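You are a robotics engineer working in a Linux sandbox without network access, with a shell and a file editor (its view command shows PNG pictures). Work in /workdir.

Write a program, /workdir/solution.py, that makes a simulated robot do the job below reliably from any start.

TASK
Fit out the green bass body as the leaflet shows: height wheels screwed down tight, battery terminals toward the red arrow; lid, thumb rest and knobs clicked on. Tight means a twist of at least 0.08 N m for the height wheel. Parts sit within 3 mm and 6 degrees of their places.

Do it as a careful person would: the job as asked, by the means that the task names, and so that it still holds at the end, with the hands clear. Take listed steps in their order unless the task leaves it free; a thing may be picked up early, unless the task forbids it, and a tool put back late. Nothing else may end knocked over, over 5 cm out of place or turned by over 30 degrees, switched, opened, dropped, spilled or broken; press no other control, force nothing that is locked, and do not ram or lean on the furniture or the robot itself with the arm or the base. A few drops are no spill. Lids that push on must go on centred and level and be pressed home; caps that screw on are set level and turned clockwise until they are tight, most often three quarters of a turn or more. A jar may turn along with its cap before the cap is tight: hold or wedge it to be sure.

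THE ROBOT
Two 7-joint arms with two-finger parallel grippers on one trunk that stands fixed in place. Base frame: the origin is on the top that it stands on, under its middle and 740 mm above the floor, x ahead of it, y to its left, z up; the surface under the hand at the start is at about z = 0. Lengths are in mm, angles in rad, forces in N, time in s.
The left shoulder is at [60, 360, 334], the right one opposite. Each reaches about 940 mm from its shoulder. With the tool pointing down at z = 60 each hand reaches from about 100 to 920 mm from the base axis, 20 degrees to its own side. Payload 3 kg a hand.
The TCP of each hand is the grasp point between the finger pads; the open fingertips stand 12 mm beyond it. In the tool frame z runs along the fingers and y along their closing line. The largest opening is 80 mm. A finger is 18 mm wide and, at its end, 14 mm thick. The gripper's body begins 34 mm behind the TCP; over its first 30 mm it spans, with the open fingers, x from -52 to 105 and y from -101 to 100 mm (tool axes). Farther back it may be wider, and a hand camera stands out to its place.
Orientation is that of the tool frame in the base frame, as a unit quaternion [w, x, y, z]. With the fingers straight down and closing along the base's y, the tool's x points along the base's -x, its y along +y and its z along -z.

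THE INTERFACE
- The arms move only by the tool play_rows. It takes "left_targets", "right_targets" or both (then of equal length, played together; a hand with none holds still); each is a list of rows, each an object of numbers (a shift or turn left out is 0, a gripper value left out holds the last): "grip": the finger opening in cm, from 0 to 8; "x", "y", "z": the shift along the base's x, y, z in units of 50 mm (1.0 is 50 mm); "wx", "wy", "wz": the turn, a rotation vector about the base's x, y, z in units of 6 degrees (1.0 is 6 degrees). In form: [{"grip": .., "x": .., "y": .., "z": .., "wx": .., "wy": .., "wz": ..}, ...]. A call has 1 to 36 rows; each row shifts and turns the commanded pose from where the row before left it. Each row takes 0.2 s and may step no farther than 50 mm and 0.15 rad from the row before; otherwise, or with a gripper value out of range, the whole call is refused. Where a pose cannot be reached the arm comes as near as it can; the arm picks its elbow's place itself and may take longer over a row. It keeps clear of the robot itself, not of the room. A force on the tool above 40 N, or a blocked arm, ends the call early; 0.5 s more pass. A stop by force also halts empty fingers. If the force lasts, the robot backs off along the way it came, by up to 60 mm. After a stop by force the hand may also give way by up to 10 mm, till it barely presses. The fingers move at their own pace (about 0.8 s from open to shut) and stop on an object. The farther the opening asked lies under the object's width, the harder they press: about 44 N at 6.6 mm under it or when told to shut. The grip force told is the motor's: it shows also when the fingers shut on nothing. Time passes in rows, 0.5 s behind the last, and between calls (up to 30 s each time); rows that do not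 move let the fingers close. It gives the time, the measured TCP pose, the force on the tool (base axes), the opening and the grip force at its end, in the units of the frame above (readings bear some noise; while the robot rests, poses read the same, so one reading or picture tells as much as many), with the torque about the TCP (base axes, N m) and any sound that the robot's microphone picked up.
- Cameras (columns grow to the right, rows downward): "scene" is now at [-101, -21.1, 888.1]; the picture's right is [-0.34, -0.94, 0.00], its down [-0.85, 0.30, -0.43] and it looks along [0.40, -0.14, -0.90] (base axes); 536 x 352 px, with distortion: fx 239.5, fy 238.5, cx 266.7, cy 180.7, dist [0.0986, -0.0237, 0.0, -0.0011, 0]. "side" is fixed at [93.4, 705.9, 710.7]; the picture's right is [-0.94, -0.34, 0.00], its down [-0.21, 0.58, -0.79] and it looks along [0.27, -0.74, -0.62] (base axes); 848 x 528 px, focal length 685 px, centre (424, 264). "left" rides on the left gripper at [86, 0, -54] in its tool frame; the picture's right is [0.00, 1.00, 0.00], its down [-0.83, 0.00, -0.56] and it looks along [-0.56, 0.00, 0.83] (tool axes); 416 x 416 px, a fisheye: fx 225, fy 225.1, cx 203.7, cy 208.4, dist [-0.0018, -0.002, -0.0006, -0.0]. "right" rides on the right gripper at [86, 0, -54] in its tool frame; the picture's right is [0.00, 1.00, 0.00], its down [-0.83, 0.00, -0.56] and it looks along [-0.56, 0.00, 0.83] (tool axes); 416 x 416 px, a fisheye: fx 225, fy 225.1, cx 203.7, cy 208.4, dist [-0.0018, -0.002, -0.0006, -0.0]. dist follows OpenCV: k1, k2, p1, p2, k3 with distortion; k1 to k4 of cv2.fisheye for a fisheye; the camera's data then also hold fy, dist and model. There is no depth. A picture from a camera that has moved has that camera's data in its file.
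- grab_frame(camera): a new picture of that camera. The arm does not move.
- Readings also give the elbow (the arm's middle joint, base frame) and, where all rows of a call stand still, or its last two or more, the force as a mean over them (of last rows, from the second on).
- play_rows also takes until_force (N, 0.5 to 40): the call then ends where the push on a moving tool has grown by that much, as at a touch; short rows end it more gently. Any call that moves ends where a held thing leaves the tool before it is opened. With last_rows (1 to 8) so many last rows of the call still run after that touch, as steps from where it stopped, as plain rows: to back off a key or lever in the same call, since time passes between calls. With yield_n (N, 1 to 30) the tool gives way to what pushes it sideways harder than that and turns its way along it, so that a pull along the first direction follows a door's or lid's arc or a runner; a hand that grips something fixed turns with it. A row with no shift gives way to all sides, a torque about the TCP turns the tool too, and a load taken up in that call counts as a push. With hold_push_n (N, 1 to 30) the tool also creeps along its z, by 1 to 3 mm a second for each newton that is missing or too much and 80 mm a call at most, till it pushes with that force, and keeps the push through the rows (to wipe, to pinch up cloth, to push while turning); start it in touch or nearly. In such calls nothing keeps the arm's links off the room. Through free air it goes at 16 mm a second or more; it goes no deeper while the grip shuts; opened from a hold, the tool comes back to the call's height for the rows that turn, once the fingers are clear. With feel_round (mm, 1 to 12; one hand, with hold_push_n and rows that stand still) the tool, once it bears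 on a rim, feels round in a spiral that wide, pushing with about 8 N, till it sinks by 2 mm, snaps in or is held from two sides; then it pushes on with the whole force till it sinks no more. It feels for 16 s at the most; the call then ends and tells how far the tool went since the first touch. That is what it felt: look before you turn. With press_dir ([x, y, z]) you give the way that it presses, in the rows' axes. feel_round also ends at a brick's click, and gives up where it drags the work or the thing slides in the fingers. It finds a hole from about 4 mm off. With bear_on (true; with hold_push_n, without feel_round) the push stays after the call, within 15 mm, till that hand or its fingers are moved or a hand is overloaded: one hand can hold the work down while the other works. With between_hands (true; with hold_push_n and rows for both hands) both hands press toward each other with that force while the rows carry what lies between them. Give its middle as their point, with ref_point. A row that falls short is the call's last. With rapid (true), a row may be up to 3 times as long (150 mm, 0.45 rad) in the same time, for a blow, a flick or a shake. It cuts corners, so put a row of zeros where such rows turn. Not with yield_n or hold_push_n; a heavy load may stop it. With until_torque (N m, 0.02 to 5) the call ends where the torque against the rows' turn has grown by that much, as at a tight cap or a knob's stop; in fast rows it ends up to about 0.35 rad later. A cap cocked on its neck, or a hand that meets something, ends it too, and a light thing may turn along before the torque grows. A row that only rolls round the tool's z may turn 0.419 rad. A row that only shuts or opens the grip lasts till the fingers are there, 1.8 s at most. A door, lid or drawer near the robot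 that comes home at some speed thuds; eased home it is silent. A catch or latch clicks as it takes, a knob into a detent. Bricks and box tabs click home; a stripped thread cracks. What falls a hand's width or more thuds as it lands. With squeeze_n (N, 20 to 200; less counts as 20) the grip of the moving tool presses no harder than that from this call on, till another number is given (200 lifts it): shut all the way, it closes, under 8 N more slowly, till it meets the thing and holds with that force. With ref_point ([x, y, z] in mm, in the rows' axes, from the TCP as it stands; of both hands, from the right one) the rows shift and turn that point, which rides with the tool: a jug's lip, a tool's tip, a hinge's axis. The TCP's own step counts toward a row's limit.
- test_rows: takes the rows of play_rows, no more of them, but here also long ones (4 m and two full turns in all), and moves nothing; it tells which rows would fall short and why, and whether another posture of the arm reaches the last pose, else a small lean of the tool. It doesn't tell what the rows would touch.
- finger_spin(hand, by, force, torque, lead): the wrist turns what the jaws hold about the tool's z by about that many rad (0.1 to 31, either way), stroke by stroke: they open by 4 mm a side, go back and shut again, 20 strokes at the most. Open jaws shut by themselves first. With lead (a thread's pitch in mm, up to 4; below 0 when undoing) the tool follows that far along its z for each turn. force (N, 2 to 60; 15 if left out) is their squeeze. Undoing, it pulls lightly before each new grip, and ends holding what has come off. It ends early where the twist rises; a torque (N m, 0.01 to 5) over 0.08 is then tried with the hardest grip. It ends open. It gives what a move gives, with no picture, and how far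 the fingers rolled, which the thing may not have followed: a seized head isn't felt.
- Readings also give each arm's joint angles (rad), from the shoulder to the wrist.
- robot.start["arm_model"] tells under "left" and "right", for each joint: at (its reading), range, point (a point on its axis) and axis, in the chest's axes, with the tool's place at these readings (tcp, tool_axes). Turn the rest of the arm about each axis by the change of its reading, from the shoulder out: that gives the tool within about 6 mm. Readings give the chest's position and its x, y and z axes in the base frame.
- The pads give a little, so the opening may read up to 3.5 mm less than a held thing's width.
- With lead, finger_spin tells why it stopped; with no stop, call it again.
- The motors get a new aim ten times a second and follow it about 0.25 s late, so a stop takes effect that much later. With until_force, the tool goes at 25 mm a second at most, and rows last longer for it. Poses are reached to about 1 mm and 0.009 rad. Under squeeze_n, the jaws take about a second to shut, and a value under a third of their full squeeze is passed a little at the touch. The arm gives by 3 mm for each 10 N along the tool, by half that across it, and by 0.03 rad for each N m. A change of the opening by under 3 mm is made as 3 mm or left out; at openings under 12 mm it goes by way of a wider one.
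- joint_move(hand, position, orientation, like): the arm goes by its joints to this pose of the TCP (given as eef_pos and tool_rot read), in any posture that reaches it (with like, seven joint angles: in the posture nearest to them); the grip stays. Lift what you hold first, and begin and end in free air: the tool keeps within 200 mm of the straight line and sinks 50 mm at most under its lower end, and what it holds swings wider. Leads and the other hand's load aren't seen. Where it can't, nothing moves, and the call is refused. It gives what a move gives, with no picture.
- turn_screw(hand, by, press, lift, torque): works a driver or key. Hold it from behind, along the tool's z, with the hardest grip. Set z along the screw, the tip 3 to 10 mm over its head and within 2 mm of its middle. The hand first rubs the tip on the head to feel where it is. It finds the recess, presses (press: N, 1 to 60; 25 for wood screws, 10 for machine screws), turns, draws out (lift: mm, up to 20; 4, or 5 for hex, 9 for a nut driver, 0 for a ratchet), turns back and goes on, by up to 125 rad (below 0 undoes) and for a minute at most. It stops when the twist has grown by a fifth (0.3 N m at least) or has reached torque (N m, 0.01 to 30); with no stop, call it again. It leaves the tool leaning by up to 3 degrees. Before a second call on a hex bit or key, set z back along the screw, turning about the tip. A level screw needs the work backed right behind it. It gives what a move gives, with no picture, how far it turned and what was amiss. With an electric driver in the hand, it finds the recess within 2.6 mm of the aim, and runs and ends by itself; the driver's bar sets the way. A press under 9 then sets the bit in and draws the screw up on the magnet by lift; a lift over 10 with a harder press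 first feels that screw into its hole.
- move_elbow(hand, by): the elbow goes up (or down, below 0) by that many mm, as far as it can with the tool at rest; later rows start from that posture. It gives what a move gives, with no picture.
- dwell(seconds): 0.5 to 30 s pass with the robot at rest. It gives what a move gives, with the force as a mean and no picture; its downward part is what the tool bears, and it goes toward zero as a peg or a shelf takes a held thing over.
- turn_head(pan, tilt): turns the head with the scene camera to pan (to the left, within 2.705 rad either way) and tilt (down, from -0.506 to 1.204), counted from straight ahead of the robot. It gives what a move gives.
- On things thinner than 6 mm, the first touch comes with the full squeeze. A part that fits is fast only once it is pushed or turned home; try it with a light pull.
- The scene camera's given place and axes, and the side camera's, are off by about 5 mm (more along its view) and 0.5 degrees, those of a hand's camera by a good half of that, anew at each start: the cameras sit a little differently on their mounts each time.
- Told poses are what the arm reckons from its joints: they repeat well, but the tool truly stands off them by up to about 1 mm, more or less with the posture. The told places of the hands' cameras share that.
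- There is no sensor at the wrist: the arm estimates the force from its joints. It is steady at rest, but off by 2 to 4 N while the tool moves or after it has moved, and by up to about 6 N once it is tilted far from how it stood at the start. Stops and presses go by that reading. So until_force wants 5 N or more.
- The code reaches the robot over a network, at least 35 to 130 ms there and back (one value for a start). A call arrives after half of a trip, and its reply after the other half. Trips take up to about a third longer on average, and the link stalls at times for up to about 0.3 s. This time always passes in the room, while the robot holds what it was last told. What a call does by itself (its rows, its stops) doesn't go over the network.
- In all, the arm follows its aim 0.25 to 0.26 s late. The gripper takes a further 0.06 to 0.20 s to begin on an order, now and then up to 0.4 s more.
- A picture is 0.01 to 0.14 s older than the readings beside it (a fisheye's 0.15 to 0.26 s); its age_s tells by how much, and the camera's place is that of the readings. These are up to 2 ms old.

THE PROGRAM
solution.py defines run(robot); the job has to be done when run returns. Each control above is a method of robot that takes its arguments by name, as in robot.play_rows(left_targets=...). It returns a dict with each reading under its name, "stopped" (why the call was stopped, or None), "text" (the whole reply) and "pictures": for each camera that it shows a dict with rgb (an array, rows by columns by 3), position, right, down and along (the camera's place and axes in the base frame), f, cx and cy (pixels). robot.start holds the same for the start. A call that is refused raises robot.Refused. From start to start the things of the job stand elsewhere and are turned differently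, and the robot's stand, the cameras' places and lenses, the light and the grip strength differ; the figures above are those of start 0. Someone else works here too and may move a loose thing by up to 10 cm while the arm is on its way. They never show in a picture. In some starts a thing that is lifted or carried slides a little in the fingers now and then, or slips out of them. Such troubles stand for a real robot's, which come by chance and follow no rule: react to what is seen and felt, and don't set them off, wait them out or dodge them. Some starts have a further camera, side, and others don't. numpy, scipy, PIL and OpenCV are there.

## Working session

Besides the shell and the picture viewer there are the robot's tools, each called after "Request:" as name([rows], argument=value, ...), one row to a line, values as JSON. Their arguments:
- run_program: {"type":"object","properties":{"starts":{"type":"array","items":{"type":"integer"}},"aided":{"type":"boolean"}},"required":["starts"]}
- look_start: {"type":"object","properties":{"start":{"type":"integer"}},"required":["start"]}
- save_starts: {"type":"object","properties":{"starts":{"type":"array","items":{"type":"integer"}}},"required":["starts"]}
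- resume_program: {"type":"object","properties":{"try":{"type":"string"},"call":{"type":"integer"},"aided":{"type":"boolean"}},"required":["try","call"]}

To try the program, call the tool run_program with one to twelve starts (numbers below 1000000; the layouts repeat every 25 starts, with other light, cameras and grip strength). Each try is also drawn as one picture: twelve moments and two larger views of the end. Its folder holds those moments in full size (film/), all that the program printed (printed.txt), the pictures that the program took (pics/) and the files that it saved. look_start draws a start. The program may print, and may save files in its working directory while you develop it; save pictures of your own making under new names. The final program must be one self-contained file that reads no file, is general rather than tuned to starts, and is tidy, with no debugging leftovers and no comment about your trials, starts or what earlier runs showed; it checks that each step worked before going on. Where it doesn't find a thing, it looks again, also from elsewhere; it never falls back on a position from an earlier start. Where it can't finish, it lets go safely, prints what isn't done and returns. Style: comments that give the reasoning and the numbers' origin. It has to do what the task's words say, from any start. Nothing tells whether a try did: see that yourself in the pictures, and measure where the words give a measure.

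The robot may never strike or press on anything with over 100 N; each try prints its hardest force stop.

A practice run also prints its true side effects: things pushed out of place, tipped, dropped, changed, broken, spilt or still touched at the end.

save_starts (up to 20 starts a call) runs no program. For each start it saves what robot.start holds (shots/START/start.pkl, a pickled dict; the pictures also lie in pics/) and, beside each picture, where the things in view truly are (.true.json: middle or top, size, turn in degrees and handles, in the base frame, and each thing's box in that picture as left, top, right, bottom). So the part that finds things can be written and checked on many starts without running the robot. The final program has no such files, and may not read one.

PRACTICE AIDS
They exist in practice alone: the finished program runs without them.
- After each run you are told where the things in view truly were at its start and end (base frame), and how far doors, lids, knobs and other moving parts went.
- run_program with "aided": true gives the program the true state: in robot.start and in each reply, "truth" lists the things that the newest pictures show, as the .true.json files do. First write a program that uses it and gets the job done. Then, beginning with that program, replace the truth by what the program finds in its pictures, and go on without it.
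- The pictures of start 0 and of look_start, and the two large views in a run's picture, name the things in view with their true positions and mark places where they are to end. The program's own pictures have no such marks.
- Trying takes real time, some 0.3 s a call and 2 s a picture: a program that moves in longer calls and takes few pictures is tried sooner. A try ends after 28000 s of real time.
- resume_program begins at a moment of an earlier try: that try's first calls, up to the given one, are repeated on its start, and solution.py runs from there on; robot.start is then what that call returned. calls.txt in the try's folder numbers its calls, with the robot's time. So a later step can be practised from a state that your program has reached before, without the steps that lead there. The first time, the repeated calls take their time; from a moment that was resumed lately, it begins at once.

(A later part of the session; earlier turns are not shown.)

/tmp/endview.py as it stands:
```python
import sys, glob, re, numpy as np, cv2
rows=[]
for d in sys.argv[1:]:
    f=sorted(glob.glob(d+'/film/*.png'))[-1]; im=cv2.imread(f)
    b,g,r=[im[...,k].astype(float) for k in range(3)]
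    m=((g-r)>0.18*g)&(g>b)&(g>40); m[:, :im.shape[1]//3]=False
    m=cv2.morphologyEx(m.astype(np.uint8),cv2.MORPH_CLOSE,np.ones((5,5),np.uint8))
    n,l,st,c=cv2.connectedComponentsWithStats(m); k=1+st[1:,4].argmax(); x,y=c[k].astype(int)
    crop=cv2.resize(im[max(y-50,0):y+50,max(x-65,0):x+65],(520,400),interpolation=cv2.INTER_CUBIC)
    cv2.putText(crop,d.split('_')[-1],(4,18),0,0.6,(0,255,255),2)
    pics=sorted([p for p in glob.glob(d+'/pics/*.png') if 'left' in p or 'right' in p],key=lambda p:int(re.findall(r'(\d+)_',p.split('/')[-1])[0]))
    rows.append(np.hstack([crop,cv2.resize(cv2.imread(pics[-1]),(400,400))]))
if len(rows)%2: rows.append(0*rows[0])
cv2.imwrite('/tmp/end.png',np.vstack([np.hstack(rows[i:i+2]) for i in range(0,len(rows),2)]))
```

View /tmp/end.png

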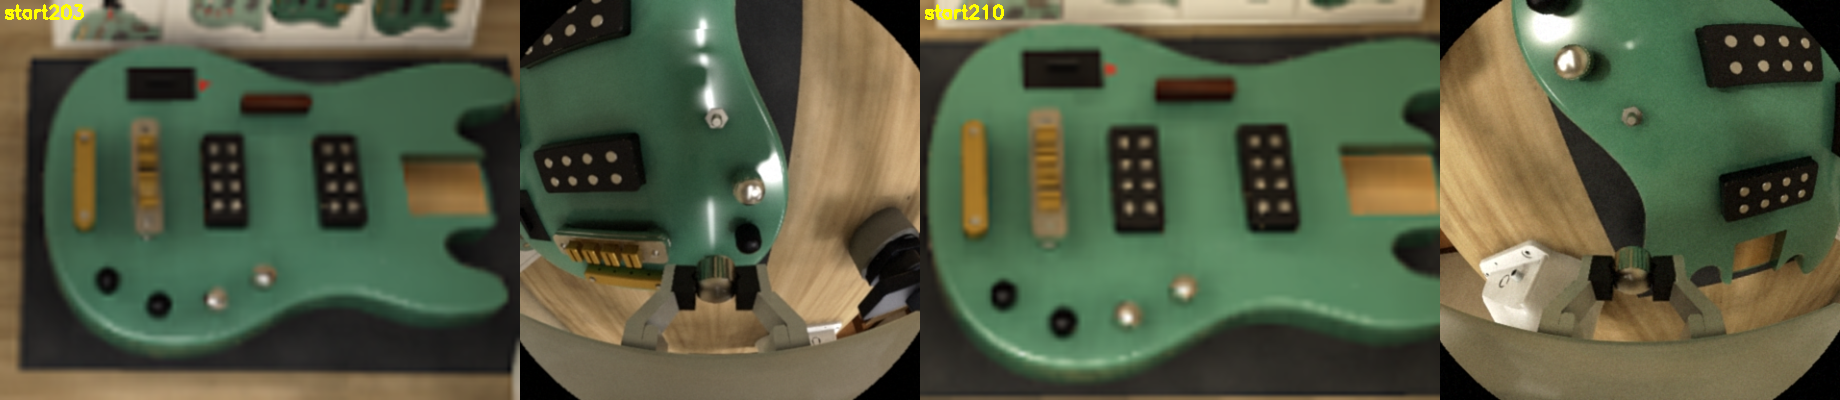

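Request:
run_program(starts=[12,13,14,15,16,17,18,19,20,21,22,23])

```text
start 12: the program ran to its end; ended at 1495 s after 959 calls; force stops 0; side effects: none; picture: runs/028_start12/film.png
truly, at the start (base frame, mm): pickup pad middle [610.0, -351.0, 6.0], turned 156.0 degrees; soapbar pickup middle [500.0, -409.0, 10.0], turned 159.0 degrees; pickup pad middle [361.0, -434.0, 6.0], turned -77.0 degrees; soapbar pickup middle [582.0, -520.0, 10.0], turned 131.0 degrees; bridge bar middle [352.0, 384.0, 6.0], turned 66.0 degrees; saddle middle [159.0, 89.0, 8.0], turned 128.0 degrees; saddle middle [575.0, 257.0, 8.0], turned 168.0 degrees; saddle middle [626.0, 183.0, 8.0], turned -76.0 degrees; saddle middle [131.0, 185.0, 8.0], turned 57.0 degrees; tailpiece middle [453.0, 295.0, 7.0], turned -2.0 degrees; nine-volt battery middle [371.0, -504.0, 9.0], turned 90.0 degrees; height wheel middle [361.0, 213.0, 4.0], turned -52.0 degrees; height wheel middle [284.0, 219.0, 4.0], turned 83.0 degrees; battery lid middle [251.0, -470.0, 7.0], turned 2.0 degrees; wooden thumb rest middle [509.0, 239.0, 8.0], turned -109.0 degrees; black knurled knob middle [640.0, 387.0, 9.0], turned -62.0 degrees
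truly, at the end (base frame, mm): pickup pad middle [376.0, -124.0, 32.0], turned -90.0 degrees; soapbar pickup middle [375.0, -23.0, 47.0], turned -90.0 degrees; pickup pad middle [375.0, -23.0, 32.0], turned -90.0 degrees; soapbar pickup middle [375.0, -125.0, 47.0], turned -90.0 degrees; bridge bar middle [374.0, 47.0, 59.0], turned -90.0 degrees; saddle middle [365.0, 47.0, 67.0], turned 91.0 degrees; saddle middle [345.0, 47.0, 67.0], turned 90.0 degrees; saddle middle [403.0, 48.0, 67.0], turned -90.0 degrees; saddle middle [383.0, 47.0, 67.0], turned -90.0 degrees; tailpiece middle [374.0, 103.0, 52.0], turned -90.0 degrees; nine-volt battery middle [479.0, 30.0, 35.0], turned -90.0 degrees; height wheel middle [421.0, 47.0, 49.0], turned -87.0 degrees; height wheel middle [329.0, 47.0, 49.0], turned 52.0 degrees; battery lid middle [479.0, 30.0, 51.0], turned 90.0 degrees; wooden thumb rest middle [453.0, -75.0, 53.0], turned -90.0 degrees; black knurled knob middle [277.0, 83.0, 56.0], turned -94.0 degrees
pickup: the pickup slipped out of the right hand
thumb rest: it would not go home
lid: the lid slipped out of the right hand
chrome knob: the chrome knob slipped out of the right hand

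start 13: the program ran to its end; ended at 1330 s after 856 calls; force stops 0; side effects: none; picture: runs/028_start13/film.png
truly, at the start (base frame, mm): pickup pad middle [665.0, -505.0, 6.0], turned 3.0 degrees; soapbar pickup middle [484.0, -580.0, 10.0], turned -54.0 degrees; pickup pad middle [433.0, -479.0, 6.0], turned -120.0 degrees; soapbar pickup middle [334.0, -615.0, 10.0], turned -29.0 degrees; bridge bar middle [607.0, 264.0, 6.0], turned 70.0 degrees; saddle middle [295.0, 132.0, 8.0], turned -178.0 degrees; saddle middle [219.0, 93.0, 8.0], turned -21.0 degrees; saddle middle [471.0, 158.0, 8.0], turned 34.0 degrees; saddle middle [515.0, 144.0, 8.0], turned -45.0 degrees; tailpiece middle [457.0, 199.0, 7.0], turned 87.0 degrees; nine-volt battery middle [326.0, -463.0, 9.0], turned -18.0 degrees; height wheel middle [137.0, -66.0, 4.0], turned -94.0 degrees; height wheel middle [606.0, 75.0, 4.0], turned -98.0 degrees; wooden thumb rest middle [203.0, 170.0, 8.0], turned -142.0 degrees; black knurled knob middle [407.0, 307.0, 9.0], turned 104.0 degrees; black knurled knob middle [561.0, 181.0, 9.0], turned 29.0 degrees
truly, at the end (base frame, mm): pickup pad middle [375.0, -224.0, 32.0], turned -90.0 degrees; soapbar pickup middle [375.0, -224.0, 47.0], turned 90.0 degrees; pickup pad middle [375.0, -122.0, 32.0], turned -91.0 degrees; soapbar pickup middle [375.0, -123.0, 47.0], turned 90.0 degrees; bridge bar middle [375.0, -53.0, 59.0], turned 90.0 degrees; saddle middle [365.0, -53.0, 67.0], turned 90.0 degrees; saddle middle [403.0, -53.0, 67.0], turned -90.0 degrees; saddle middle [384.0, -53.0, 67.0], turned 90.0 degrees; saddle middle [346.0, -52.0, 67.0], turned -90.0 degrees; tailpiece middle [374.0, 3.0, 52.0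], turned 90.0 degrees; nine-volt battery middle [479.0, -68.0, 35.0], turned -90.0 degrees; height wheel middle [329.0, -53.0, 49.0], turned -99.0 degrees; battery lid middle [479.0, -69.0, 51.0], turned 90.0 degrees; wooden thumb rest middle [453.0, -175.0, 53.0], turned 90.0 degrees; black knurled knob middle [276.0, -17.0, 56.0], turned 46.0 degrees; black knurled knob middle [255.0, -60.0, 56.0], turned -1.0 degrees
height wheel: the height wheel is no longer where it was
tailpiece: the tailpiece slipped out of the left hand

start 14: the program ran to its end; ended at 1217 s after 741 calls; force stops 0; side effects: none; picture: runs/028_start14/film.png
truly, at the start (base frame, mm): pickup pad middle [255.0, -471.0, 6.0], turned -122.0 degrees; soapbar pickup middle [479.0, -413.0, 10.0], turned -121.0 degrees; pickup pad middle [368.0, -473.0, 6.0], turned -118.0 degrees; soapbar pickup middle [498.0, -609.0, 10.0], turned -140.0 degrees; bridge bar middle [519.0, 192.0, 6.0], turned -80.0 degrees; saddle middle [274.0, 145.0, 8.0], turned 145.0 degrees; saddle middle [415.0, 242.0, 8.0], turned 2.0 degrees; saddle middle [565.0, 122.0, 8.0], turned -127.0 degrees; saddle middle [633.0, 218.0, 8.0], turned 92.0 degrees; tailpiece middle [242.0, 328.0, 7.0], turned 96.0 degrees; nine-volt battery middle [615.0, -437.0, 9.0], turned 93.0 degrees; height wheel middle [210.0, 175.0, 4.0], turned -39.0 degrees; height wheel middle [415.0, 175.0, 4.0], turned -130.0 degrees; battery lid middle [271.0, -574.0, 7.0], turned -59.0 degrees; wooden thumb rest middle [547.0, 300.0, 8.0], turned 24.0 degrees; black knurled knob middle [334.0, 338.0, 9.0], turned 97.0 degrees
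truly, at the end (base frame, mm): pickup pad middle [374.0, -175.0, 32.0], turned -90.0 degrees; soapbar pickup middle [375.0, -73.0, 47.0], turned -90.0 degrees; pickup pad middle [375.0, -72.0, 32.0], turned -89.0 degrees; soapbar pickup middle [375.0, -175.0, 47.0], turned -90.0 degrees; bridge bar middle [375.0, -3.0, 59.0], turned -90.0 degrees; saddle middle [384.0, -3.0, 67.0], turned 90.0 degrees; saddle middle [365.0, -3.0, 67.0], turned -89.0 degrees; saddle middle [403.0, -2.0, 67.0], turned -89.0 degrees; saddle middle [347.0, -3.0, 67.0], turned 90.0 degrees; tailpiece middle [374.0, 53.0, 52.0], turned 90.0 degrees; nine-volt battery middle [478.0, -19.0, 35.0], turned -90.0 degrees; height wheel middle [328.0, -3.0, 49.0], turned -70.0 degrees; height wheel middle [420.0, -3.0, 49.0], turned -161.0 degrees; battery lid middle [478.0, -20.0, 51.0], turned 90.0 degrees; wooden thumb rest middle [452.0, -125.0, 53.0], turned 90.0 degrees; black knurled knob middle [254.0, -10.0, 56.0], turned 164.0 degrees
saddle: the saddle is no longer where it was

start 15: the program ran to its end; ended at 1337 s after 860 calls; force stops 0; side effects: none; picture: runs/028_start15/film.png
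truly, at the start (base frame, mm): pickup pad middle [413.0, -567.0, 6.0], turned -33.0 degrees; soapbar pickup middle [453.0, -691.0, 10.0], turned 129.0 degrees; pickup pad middle [343.0, -484.0, 6.0], turned -84.0 degrees; soapbar pickup middle [234.0, -611.0, 10.0], turned 109.0 degrees; bridge bar middle [312.0, 95.0, 6.0], turned 66.0 degrees; saddle middle [265.0, 189.0, 8.0], turned 166.0 degrees; saddle middle [511.0, 269.0, 8.0], turned 43.0 degrees; saddle middle [197.0, 103.0, 8.0], turned -38.0 degrees; saddle middle [212.0, 138.0, 8.0], turned 94.0 degrees; tailpiece middle [380.0, 209.0, 7.0], turned -176.0 degrees; nine-volt battery middle [140.0, -510.0, 9.0], turned -51.0 degrees; height wheel middle [436.0, 114.0, 4.0], turned -158.0 degrees; height wheel middle [229.0, 295.0, 4.0], turned -17.0 degrees; battery lid middle [219.0, -490.0, 7.0], turned 15.0 degrees; wooden thumb rest middle [362.0, 309.0, 8.0], turned 96.0 degrees; black knurled knob middle [472.0, 212.0, 9.0], turned 125.0 degrees
truly, at the end (base frame, mm): pickup pad middle [325.0, -123.0, 32.0], turned -91.0 degrees; soapbar pickup middle [326.0, -225.0, 47.0], turned -90.0 degrees; pickup pad middle [325.0, -225.0, 32.0], turned -90.0 degrees; soapbar pickup middle [325.0, -124.0, 47.0], turned 90.0 degrees; bridge bar middle [324.0, -54.0, 59.0], turned 90.0 degrees; saddle middle [315.0, -54.0, 67.0], turned 90.0 degrees; saddle middle [296.0, -54.0, 67.0], turned -90.0 degrees; saddle middle [334.0, -53.0, 67.0], turned -90.0 degrees; saddle middle [353.0, -53.0, 67.0], turned 89.0 degrees; tailpiece middle [325.0, 3.0, 52.0], turned 90.0 degrees; nine-volt battery middle [430.0, -69.0, 35.0], turned -90.0 degrees; height wheel middle [371.0, -53.0, 49.0], turned 171.0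 degrees; height wheel middle [279.0, -53.0, 49.0], turned -137.0 degrees; battery lid middle [429.0, -70.0, 51.0], turned 89.0 degrees; wooden thumb rest middle [403.0, -175.0, 53.0], turned 90.0 degrees; black knurled knob middle [227.0, -17.0, 56.0], turned 98.0 degrees
pickup: the pickup is no longer where it was
height wheel: the left arm can't get down to the height wheel that way
battery: joint_move was refused: it found no way there; nothing moved
black knob: the right arm can't get down to the black knob that way

start 16: the program ran to its end; ended at 1202 s after 729 calls; force stops 1, the hardest at 40 N; side effects: none; picture: runs/028_start16/film.png
truly, at the start (base frame, mm): pickup pad middle [544.0, -554.0, 6.0], turned -115.0 degrees; soapbar pickup middle [525.0, -452.0, 10.0], turned 15.0 degrees; pickup pad middle [386.0, -521.0, 6.0], turned -126.0 degrees; soapbar pickup middle [393.0, -623.0, 10.0], turned 178.0 degrees; bridge bar middle [622.0, 276.0, 6.0], turned -110.0 degrees; saddle middle [636.0, 345.0, 8.0], turned 163.0 degrees; saddle middle [345.0, 151.0, 8.0], turned 7.0 degrees; saddle middle [215.0, 278.0, 8.0], turned 77.0 degrees; saddle middle [333.0, 328.0, 8.0], turned -115.0 degrees; tailpiece middle [405.0, 259.0, 7.0], turned -27.0 degrees; nine-volt battery middle [331.0, -422.0, 9.0], turned -152.0 degrees; height wheel middle [646.0, 166.0, 4.0], turned 31.0 degrees; height wheel middle [166.0, 206.0, 4.0], turned -55.0 degrees; battery lid middle [192.0, -587.0, 7.0], turned -152.0 degrees; wooden thumb rest middle [166.0, 127.0, 8.0], turned 131.0 degrees; black knurled knob middle [536.0, 252.0, 9.0], turned 121.0 degrees
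truly, at the end (base frame, mm): pickup pad middle [374.0, -174.0, 32.0], turned -90.0 degrees; soapbar pickup middle [374.0, -73.0, 47.0], turned 90.0 degrees; pickup pad middle [374.0, -73.0, 32.0], turned -90.0 degrees; soapbar pickup middle [375.0, -175.0, 47.0], turned -90.0 degrees; bridge bar middle [375.0, -2.0, 59.0], turned -90.0 degrees; saddle middle [347.0, -2.0, 67.0], turned 90.0 degrees; saddle middle [366.0, -3.0, 67.0], turned -90.0 degrees; saddle middle [404.0, -2.0, 67.0], turned 91.0 degrees; saddle middle [384.0, -2.0, 67.0], turned -90.0 degrees; tailpiece middle [375.0, 54.0, 52.0], turned 90.0 degrees; nine-volt battery middle [478.0, -19.0, 35.0], turned -90.0 degrees; height wheel middle [328.0, -3.0, 49.0], turned 1.0 degrees; height wheel middle [420.0, -3.0, 49.0], turned -175.0 degrees; battery lid middle [478.0, -20.0, 51.0], turned -89.0 degrees; wooden thumb rest middle [453.0, -125.0, 53.0], turned 90.0 degrees; black knurled knob middle [276.0, 33.0, 56.0], turned 92.0 degrees
saddle: the left arm was stopped: stopped (left hand): the force on the tool passed its limit at 40 N (the readings are from after the stop); the commanded pose is now the measured one

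start 17: the program ran to its end; ended at 1387 s after 888 calls; force stops 0; side effects: none; picture: runs/028_start17/film.png
truly, at the start (base frame, mm): pickup pad middle [299.0, -317.0, 6.0], turned -74.0 degrees; soapbar pickup middle [318.0, -494.0, 10.0], turned 65.0 degrees; pickup pad middle [380.0, -401.0, 6.0], turned -99.0 degrees; soapbar pickup middle [485.0, -414.0, 10.0], turned 166.0 degrees; bridge bar middle [210.0, 261.0, 6.0], turned 124.0 degrees; saddle middle [410.0, 411.0, 8.0], turned 45.0 degrees; saddle middle [345.0, 356.0, 8.0], turned -49.0 degrees; saddle middle [332.0, 276.0, 8.0], turned -170.0 degrees; saddle middle [598.0, 233.0, 8.0], turned 112.0 degrees; tailpiece middle [393.0, 304.0, 7.0], turned 15.0 degrees; nine-volt battery middle [264.0, -390.0, 9.0], turned -25.0 degrees; height wheel middle [204.0, 345.0, 4.0], turned 87.0 degrees; height wheel middle [503.0, 281.0, 4.0], turned -158.0 degrees; battery lid middle [171.0, -420.0, 7.0], turned 121.0 degrees; wooden thumb rest middle [281.0, 436.0, 8.0], turned -71.0 degrees; black knurled knob middle [554.0, 299.0, 9.0], turned 102.0 degrees
truly, at the end (base frame, mm): pickup pad middle [375.0, -75.0, 32.0], turned 90.0 degrees; soapbar pickup middle [375.0, -74.0, 47.0], turned 90.0 degrees; pickup pad middle [376.0, 28.0, 32.0], turned -90.0 degrees; soapbar pickup middle [375.0, 28.0, 47.0], turned -90.0 degrees; bridge bar middle [375.0, 98.0, 59.0], turned 90.0 degrees; saddle middle [347.0, 98.0, 67.0], turned -90.0 degrees; saddle middle [385.0, 98.0, 67.0], turned -90.0 degrees; saddle middle [366.0, 98.0, 67.0], turned 90.0 degrees; saddle middle [404.0, 98.0, 67.0], turned 90.0 degrees; tailpiece middle [375.0, 153.0, 52.0], turned 90.0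 degrees; nine-volt battery middle [479.0, 80.0, 35.0], turned -91.0 degrees; height wheel middle [329.0, 97.0, 49.0], turned 59.0 degrees; height wheel middle [421.0, 97.0, 49.0], turned 171.0 degrees; battery lid middle [479.0, 80.0, 51.0], turned -90.0 degrees; wooden thumb rest middle [453.0, -25.0, 53.0], turned 90.0 degrees; black knurled knob middle [255.0, 90.0, 56.0], turned 39.0 degrees
pickup: the pickup slipped out of the right hand

start 18: the program ran to its end; ended at 1471 s after 932 calls; force stops 0; side effects: none; picture: runs/028_start18/film.png
truly, at the start (base frame, mm): pickup pad middle [639.0, -283.0, 6.0], turned -109.0 degrees; soapbar pickup middle [510.0, -393.0, 10.0], turned -56.0 degrees; pickup pad middle [338.0, -410.0, 6.0], turned -101.0 degrees; soapbar pickup middle [152.0, -441.0, 10.0], turned 87.0 degrees; bridge bar middle [505.0, 248.0, 6.0], turned 113.0 degrees; saddle middle [175.0, 112.0, 8.0], turned 165.0 degrees; saddle middle [269.0, 231.0, 8.0], turned -129.0 degrees; saddle middle [321.0, 284.0, 8.0], turned -178.0 degrees; saddle middle [382.0, 344.0, 8.0], turned 21.0 degrees; tailpiece middle [621.0, 354.0, 7.0], turned -119.0 degrees; nine-volt battery middle [122.0, -252.0, 9.0], turned 51.0 degrees; height wheel middle [446.0, 386.0, 4.0], turned 129.0 degrees; height wheel middle [112.0, 236.0, 4.0], turned -10.0 degrees; battery lid middle [474.0, -494.0, 7.0], turned -165.0 degrees; wooden thumb rest middle [427.0, 464.0, 8.0], turned 153.0 degrees; black knurled knob middle [413.0, 289.0, 9.0], turned -88.0 degrees
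truly, at the end (base frame, mm): soapbar pickup middle [375.0, 27.0, 47.0], turned -90.0 degrees; pickup pad middle [375.0, 27.0, 32.0], turned 90.0 degrees; soapbar pickup middle [375.0, -75.0, 47.0], turned 91.0 degrees; bridge bar middle [375.0, 97.0, 59.0], turned 90.0 degrees; saddle middle [403.0, 97.0, 67.0], turned -90.0 degrees; saddle middle [365.0, 96.0, 67.0], turned -91.0 degrees; saddle middle [384.0, 97.0, 67.0], turned 90.0 degrees; saddle middle [346.0, 96.0, 67.0], turned -90.0 degrees; tailpiece middle [375.0, 153.0, 52.0], turned -91.0 degrees; nine-volt battery middle [479.0, 80.0, 35.0], turned -90.0 degrees; height wheel middle [421.0, 97.0, 49.0], turned 101.0 degrees; height wheel middle [329.0, 97.0, 49.0], turned -129.0 degrees; battery lid middle [479.0, 80.0, 51.0], turned -90.0 degrees; wooden thumb rest middle [453.0, -25.0, 53.0], turned 90.0 degrees; black knurled knob middle [276.0, 133.0, 56.0], turned -126.0 degrees; black knurled knob middle [255.0, 90.0, 56.0], turned -74.0 degrees
chrome knob: joint_move was refused: it found no way there; nothing moved

start 19: the program ran to its end; ended at 1561 s after 947 calls; force stops 3, the hardest at 40 N; side effects: none; picture: runs/028_start19/film.png
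truly, at the start (base frame, mm): pickup pad middle [191.0, -270.0, 6.0], turned 21.0 degrees; soapbar pickup middle [605.0, -400.0, 10.0], turned -99.0 degrees; pickup pad middle [370.0, -290.0, 6.0], turned -95.0 degrees; soapbar pickup middle [370.0, -354.0, 10.0], turned 86.0 degrees; bridge bar middle [388.0, 382.0, 6.0], turned -121.0 degrees; saddle middle [340.0, 577.0, 8.0], turned -154.0 degrees; saddle middle [556.0, 565.0, 8.0], turned -155.0 degrees; saddle middle [535.0, 425.0, 8.0], turned 38.0 degrees; saddle middle [507.0, 364.0, 8.0], turned -79.0 degrees; tailpiece middle [637.0, 363.0, 7.0], turned -158.0 degrees; nine-volt battery middle [114.0, -236.0, 9.0], turned -11.0 degrees; height wheel middle [136.0, 209.0, 4.0], turned 63.0 degrees; height wheel middle [487.0, 526.0, 4.0], turned -40.0 degrees; battery lid middle [262.0, -386.0, 7.0], turned -21.0 degrees; wooden thumb rest middle [363.0, 507.0, 8.0], turned -172.0 degrees; black knurled knob middle [125.0, 254.0, 9.0], turned -153.0 degrees
truly, at the end (base frame, mm): pickup pad middle [375.0, 25.0, 32.0], turned 90.0 degrees; soapbar pickup middle [375.0, 126.0, 47.0], turned -90.0 degrees; pickup pad middle [374.0, 127.0, 32.0], turned -90.0 degrees; soapbar pickup middle [375.0, 25.0, 47.0], turned 90.0 degrees; bridge bar middle [374.0, 197.0, 59.0], turned -90.0 degrees; saddle middle [383.0, 197.0, 67.0], turned 91.0 degrees; saddle middle [402.0, 197.0, 67.0], turned 91.0 degrees; saddle middle [345.0, 197.0, 67.0], turned -90.0 degrees; tailpiece middle [374.0, 253.0, 52.0], turned -90.0 degrees; height wheel middle [328.0, 197.0, 49.0], turned -87.0 degrees; height wheel middle [420.0, 197.0, 49.0], turned -69.0 degrees; battery lid middle [478.0, 180.0, 51.0], turned 90.0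 degrees; wooden thumb rest middle [452.0, 75.0, 53.0], turned 90.0 degrees; black knurled knob middle [254.0, 190.0, 56.0], turned -179.0 degrees; black knurled knob middle [276.0, 233.0, 56.0], turned 89.0 degrees; silver knurled knob middle [258.0, 143.0, 56.0], turned -172.0 degrees
pad: the pad is no longer where it was
lid: no clear way for the left arm
black knob: the left arm can't get down to the black knob that way

start 20: the program ran to its end; ended at 1353 s after 831 calls; force stops 0; side effects: none; picture: runs/028_start20/film.png
truly, at the start (base frame, mm): pickup pad middle [375.0, -259.0, 6.0], turned -82.0 degrees; soapbar pickup middle [583.0, -428.0, 10.0], turned -56.0 degrees; pickup pad middle [359.0, -377.0, 6.0], turned -106.0 degrees; soapbar pickup middle [457.0, -286.0, 10.0], turned -3.0 degrees; bridge bar middle [586.0, 431.0, 6.0], turned -31.0 degrees; saddle middle [132.0, 253.0, 8.0], turned 162.0 degrees; saddle middle [416.0, 390.0, 8.0], turned 162.0 degrees; saddle middle [369.0, 426.0, 8.0], turned -56.0 degrees; saddle middle [464.0, 484.0, 8.0], turned -148.0 degrees; tailpiece middle [392.0, 345.0, 7.0], turned -103.0 degrees; nine-volt battery middle [272.0, -301.0, 9.0], turned -65.0 degrees; height wheel middle [175.0, 212.0, 4.0], turned -177.0 degrees; height wheel middle [307.0, 340.0, 4.0], turned 61.0 degrees; battery lid middle [165.0, -287.0, 7.0], turned -96.0 degrees; wooden thumb rest middle [296.0, 408.0, 8.0], turned 108.0 degrees; black knurled knob middle [684.0, 273.0, 9.0], turned -100.0 degrees
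truly, at the end (base frame, mm): pickup pad middle [374.0, -25.0, 32.0], turned -90.0 degrees; soapbar pickup middle [375.0, -25.0, 47.0], turned -90.0 degrees; pickup pad middle [375.0, 77.0, 32.0], turned -89.0 degrees; soapbar pickup middle [374.0, 77.0, 47.0], turned 90.0 degrees; bridge bar middle [374.0, 148.0, 59.0], turned -90.0 degrees; saddle middle [403.0, 148.0, 67.0], turned 90.0 degrees; saddle middle [346.0, 148.0, 67.0], turned 90.0 degrees; saddle middle [365.0, 148.0, 67.0], turned -90.0 degrees; saddle middle [384.0, 148.0, 67.0], turned 90.0 degrees; tailpiece middle [374.0, 203.0, 52.0], turned -90.0 degrees; nine-volt battery middle [479.0, 129.0, 35.0], turned -90.0 degrees; height wheel middle [328.0, 147.0, 49.0], turned 153.0 degrees; height wheel middle [420.0, 147.0, 49.0], turned 62.0 degrees; battery lid middle [478.0, 130.0, 51.0], turned 90.0 degrees; wooden thumb rest middle [453.0, 25.0, 53.0], turned -90.0 degrees; black knurled knob middle [254.0, 140.0, 56.0], turned -159.0 degrees

start 21: the program ran to its end; ended at 1258 s after 797 calls; force stops 0; side effects: none; picture: runs/028_start21/film.png
truly, at the start (base frame, mm): pickup pad middle [671.0, -399.0, 6.0], turned 65.0 degrees; soapbar pickup middle [355.0, -416.0, 10.0], turned -78.0 degrees; pickup pad middle [369.0, -503.0, 6.0], turned -89.0 degrees; soapbar pickup middle [594.0, -478.0, 10.0], turned 95.0 degrees; bridge bar middle [196.0, 189.0, 6.0], turned -51.0 degrees; saddle middle [346.0, 199.0, 8.0], turned -129.0 degrees; saddle middle [534.0, 213.0, 8.0], turned 178.0 degrees; saddle middle [566.0, 349.0, 8.0], turned -39.0 degrees; saddle middle [459.0, 362.0, 8.0], turned -106.0 degrees; tailpiece middle [212.0, 338.0, 7.0],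 turned 160.0 degrees; nine-volt battery middle [496.0, -492.0, 9.0], turned -67.0 degrees; height wheel middle [389.0, 295.0, 4.0], turned 2.0 degrees; height wheel middle [145.0, -106.0, 4.0], turned 179.0 degrees; battery lid middle [349.0, -603.0, 7.0], turned -115.0 degrees; wooden thumb rest middle [617.0, 288.0, 8.0], turned -141.0 degrees; black knurled knob middle [594.0, 109.0, 9.0], turned -111.0 degrees
truly, at the end (base frame, mm): soapbar pickup middle [375.0, -175.0, 47.0], turned -90.0 degrees; pickup pad middle [374.0, -73.0, 32.0], turned -90.0 degrees; soapbar pickup middle [374.0, -73.0, 47.0], turned 90.0 degrees; bridge bar middle [374.0, -3.0, 59.0], turned -90.0 degrees; saddle middle [403.0, -3.0, 67.0], turned -90.0 degrees; saddle middle [384.0, -3.0, 67.0], turned 90.0 degrees; saddle middle [365.0, -3.0, 67.0], turned -90.0 degrees; saddle middle [345.0, -3.0, 67.0], turned -90.0 degrees; tailpiece middle [374.0, 53.0, 52.0], turned 90.0 degrees; nine-volt battery middle [478.0, -21.0, 35.0], turned -90.0 degrees; height wheel middle [328.0, -3.0, 49.0], turned 1.0 degrees; height wheel middle [420.0, -3.0, 49.0], turned -119.0 degrees; battery lid middle [478.0, -20.0, 51.0], turned -89.0 degrees; wooden thumb rest middle [452.0, -125.0, 53.0], turned -90.0 degrees; black knurled knob middle [254.0, -11.0, 56.0], turned -140.0 degrees; black knurled knob middle [276.0, 33.0, 56.0], turned 14.0 degrees
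height wheel: the height wheel is no longer where it was

start 22: the program ran to its end; ended at 1520 s after 939 calls; force stops 0; side effects: none; picture: runs/028_start22/film.png
truly, at the start (base frame, mm): pickup pad middle [382.0, -646.0, 6.0], turned 8.0 degrees; soapbar pickup middle [472.0, -561.0, 10.0], turned 140.0 degrees; pickup pad middle [302.0, -476.0, 6.0], turned -81.0 degrees; bridge bar middle [469.0, 224.0, 6.0], turned 0.0 degrees; saddle middle [303.0, 239.0, 8.0], turned -90.0 degrees; saddle middle [470.0, 406.0, 8.0], turned 170.0 degrees; saddle middle [614.0, 170.0, 8.0], turned -6.0 degrees; saddle middle [654.0, 263.0, 8.0], turned -35.0 degrees; tailpiece middle [547.0, 186.0, 7.0], turned -136.0 degrees; nine-volt battery middle [575.0, -592.0, 9.0], turned 76.0 degrees; height wheel middle [280.0, 160.0, 4.0], turned 7.0 degrees; height wheel middle [189.0, 190.0, 4.0], turned 116.0 degrees; battery lid middle [298.0, -577.0, 7.0], turned -139.0 degrees; wooden thumb rest middle [270.0, 370.0, 8.0], turned 145.0 degrees; black knurled knob middle [712.0, 197.0, 9.0], turned -65.0 degrees; black knurled knob middle [390.0, 359.0, 9.0], turned -59.0 degrees
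truly, at the end (base frame, mm): pickup pad middle [374.0, -74.0, 32.0], turned 90.0 degrees; soapbar pickup middle [375.0, -73.0, 47.0], turned -90.0 degrees; pickup pad middle [375.0, -175.0, 32.0], turned -90.0 degrees; soapbar pickup middle [375.0, -175.0, 47.0], turned -90.0 degrees; bridge bar middle [374.0, -3.0, 59.0], turned -90.0 degrees; saddle middle [364.0, -3.0, 67.0], turned -90.0 degrees; saddle middle [345.0, -3.0, 67.0], turned 90.0 degrees; saddle middle [402.0, -3.0, 67.0], turned -90.0 degrees; saddle middle [383.0, -3.0, 67.0], turned -89.0 degrees; tailpiece middle [375.0, 53.0, 52.0], turned -90.0 degrees; nine-volt battery middle [477.0, -21.0, 35.0], turned -90.0 degrees; height wheel middle [420.0, -3.0, 49.0], turned -25.0 degrees; height wheel middle [328.0, -3.0, 49.0], turned 75.0 degrees; battery lid middle [478.0, -20.0, 51.0], turned -90.0 degrees; wooden thumb rest middle [453.0, -125.0, 53.0], turned -90.0 degrees; black knurled knob middle [254.0, -11.0, 56.0], turned -91.0 degrees

start 23: the program ran to its end; ended at 1195 s after 742 calls; force stops 0; side effects: none; picture: runs/028_start23/film.png
truly, at the start (base frame, mm): pickup pad middle [657.0, -441.0, 6.0], turned 70.0 degrees; soapbar pickup middle [334.0, -454.0, 10.0], turned -79.0 degrees; pickup pad middle [411.0, -514.0, 6.0], turned -90.0 degrees; soapbar pickup middle [590.0, -640.0, 10.0], turned 119.0 degrees; bridge bar middle [455.0, 335.0, 6.0], turned 91.0 degrees; saddle middle [676.0, 66.0, 8.0], turned -53.0 degrees; saddle middle [432.0, 132.0, 8.0], turned -11.0 degrees; saddle middle [585.0, 93.0, 8.0], turned -147.0 degrees; saddle middle [155.0, 101.0, 8.0], turned -102.0 degrees; tailpiece middle [329.0, 346.0, 7.0], turned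 -116.0 degrees; nine-volt battery middle [473.0, -654.0, 9.0], turned -50.0 degrees; height wheel middle [367.0, 143.0, 4.0], turned 89.0 degrees; height wheel middle [371.0, 275.0, 4.0], turned -18.0 degrees; battery lid middle [214.0, -484.0, 7.0], turned -14.0 degrees; wooden thumb rest middle [492.0, 123.0, 8.0], turned 47.0 degrees; black knurled knob middle [524.0, 245.0, 9.0], turned 125.0 degrees
truly, at the end (base frame, mm): soapbar pickup middle [374.0, -225.0, 47.0], turned -89.0 degrees; pickup pad middle [375.0, -123.0, 32.0], turned -90.0 degrees; soapbar pickup middle [374.0, -122.0, 47.0], turned 90.0 degrees; bridge bar middle [374.0, -53.0, 59.0], turned 90.0 degrees; saddle middle [403.0, -53.0, 67.0], turned -90.0 degrees; saddle middle [346.0, -53.0, 67.0], turned -90.0 degrees; saddle middle [384.0, -53.0, 67.0], turned -90.0 degrees; saddle middle [365.0, -53.0, 67.0], turned -90.0 degrees; tailpiece middle [374.0, 3.0, 52.0], turned -90.0 degrees; nine-volt battery middle [479.0, -69.0, 35.0], turned -90.0 degrees; height wheel middle [420.0, -53.0, 49.0], turned 90.0 degrees; height wheel middle [328.0, -53.0, 49.0], turned -18.0 degrees; battery lid middle [478.0, -70.0, 51.0], turned 90.0 degrees; wooden thumb rest middle [452.0, -175.0, 53.0], turned 90.0 degrees; black knurled knob middle [276.0, -17.0, 56.0], turned 96.0 degrees; black knurled knob middle [254.0, -60.0, 56.0], turned -46.0 degrees
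```

```bash
cd /workdir; python3 /tmp/endview.py runs/028_start1{2,3,4,5,6,7}; cp /tmp/end.png /tmp/endA.png; python3 /tmp/endview.py runs/028_start{18,19,20,21,22,23}; cp /tmp/end.png /tmp/endB.png
```

```text
(no output)
```

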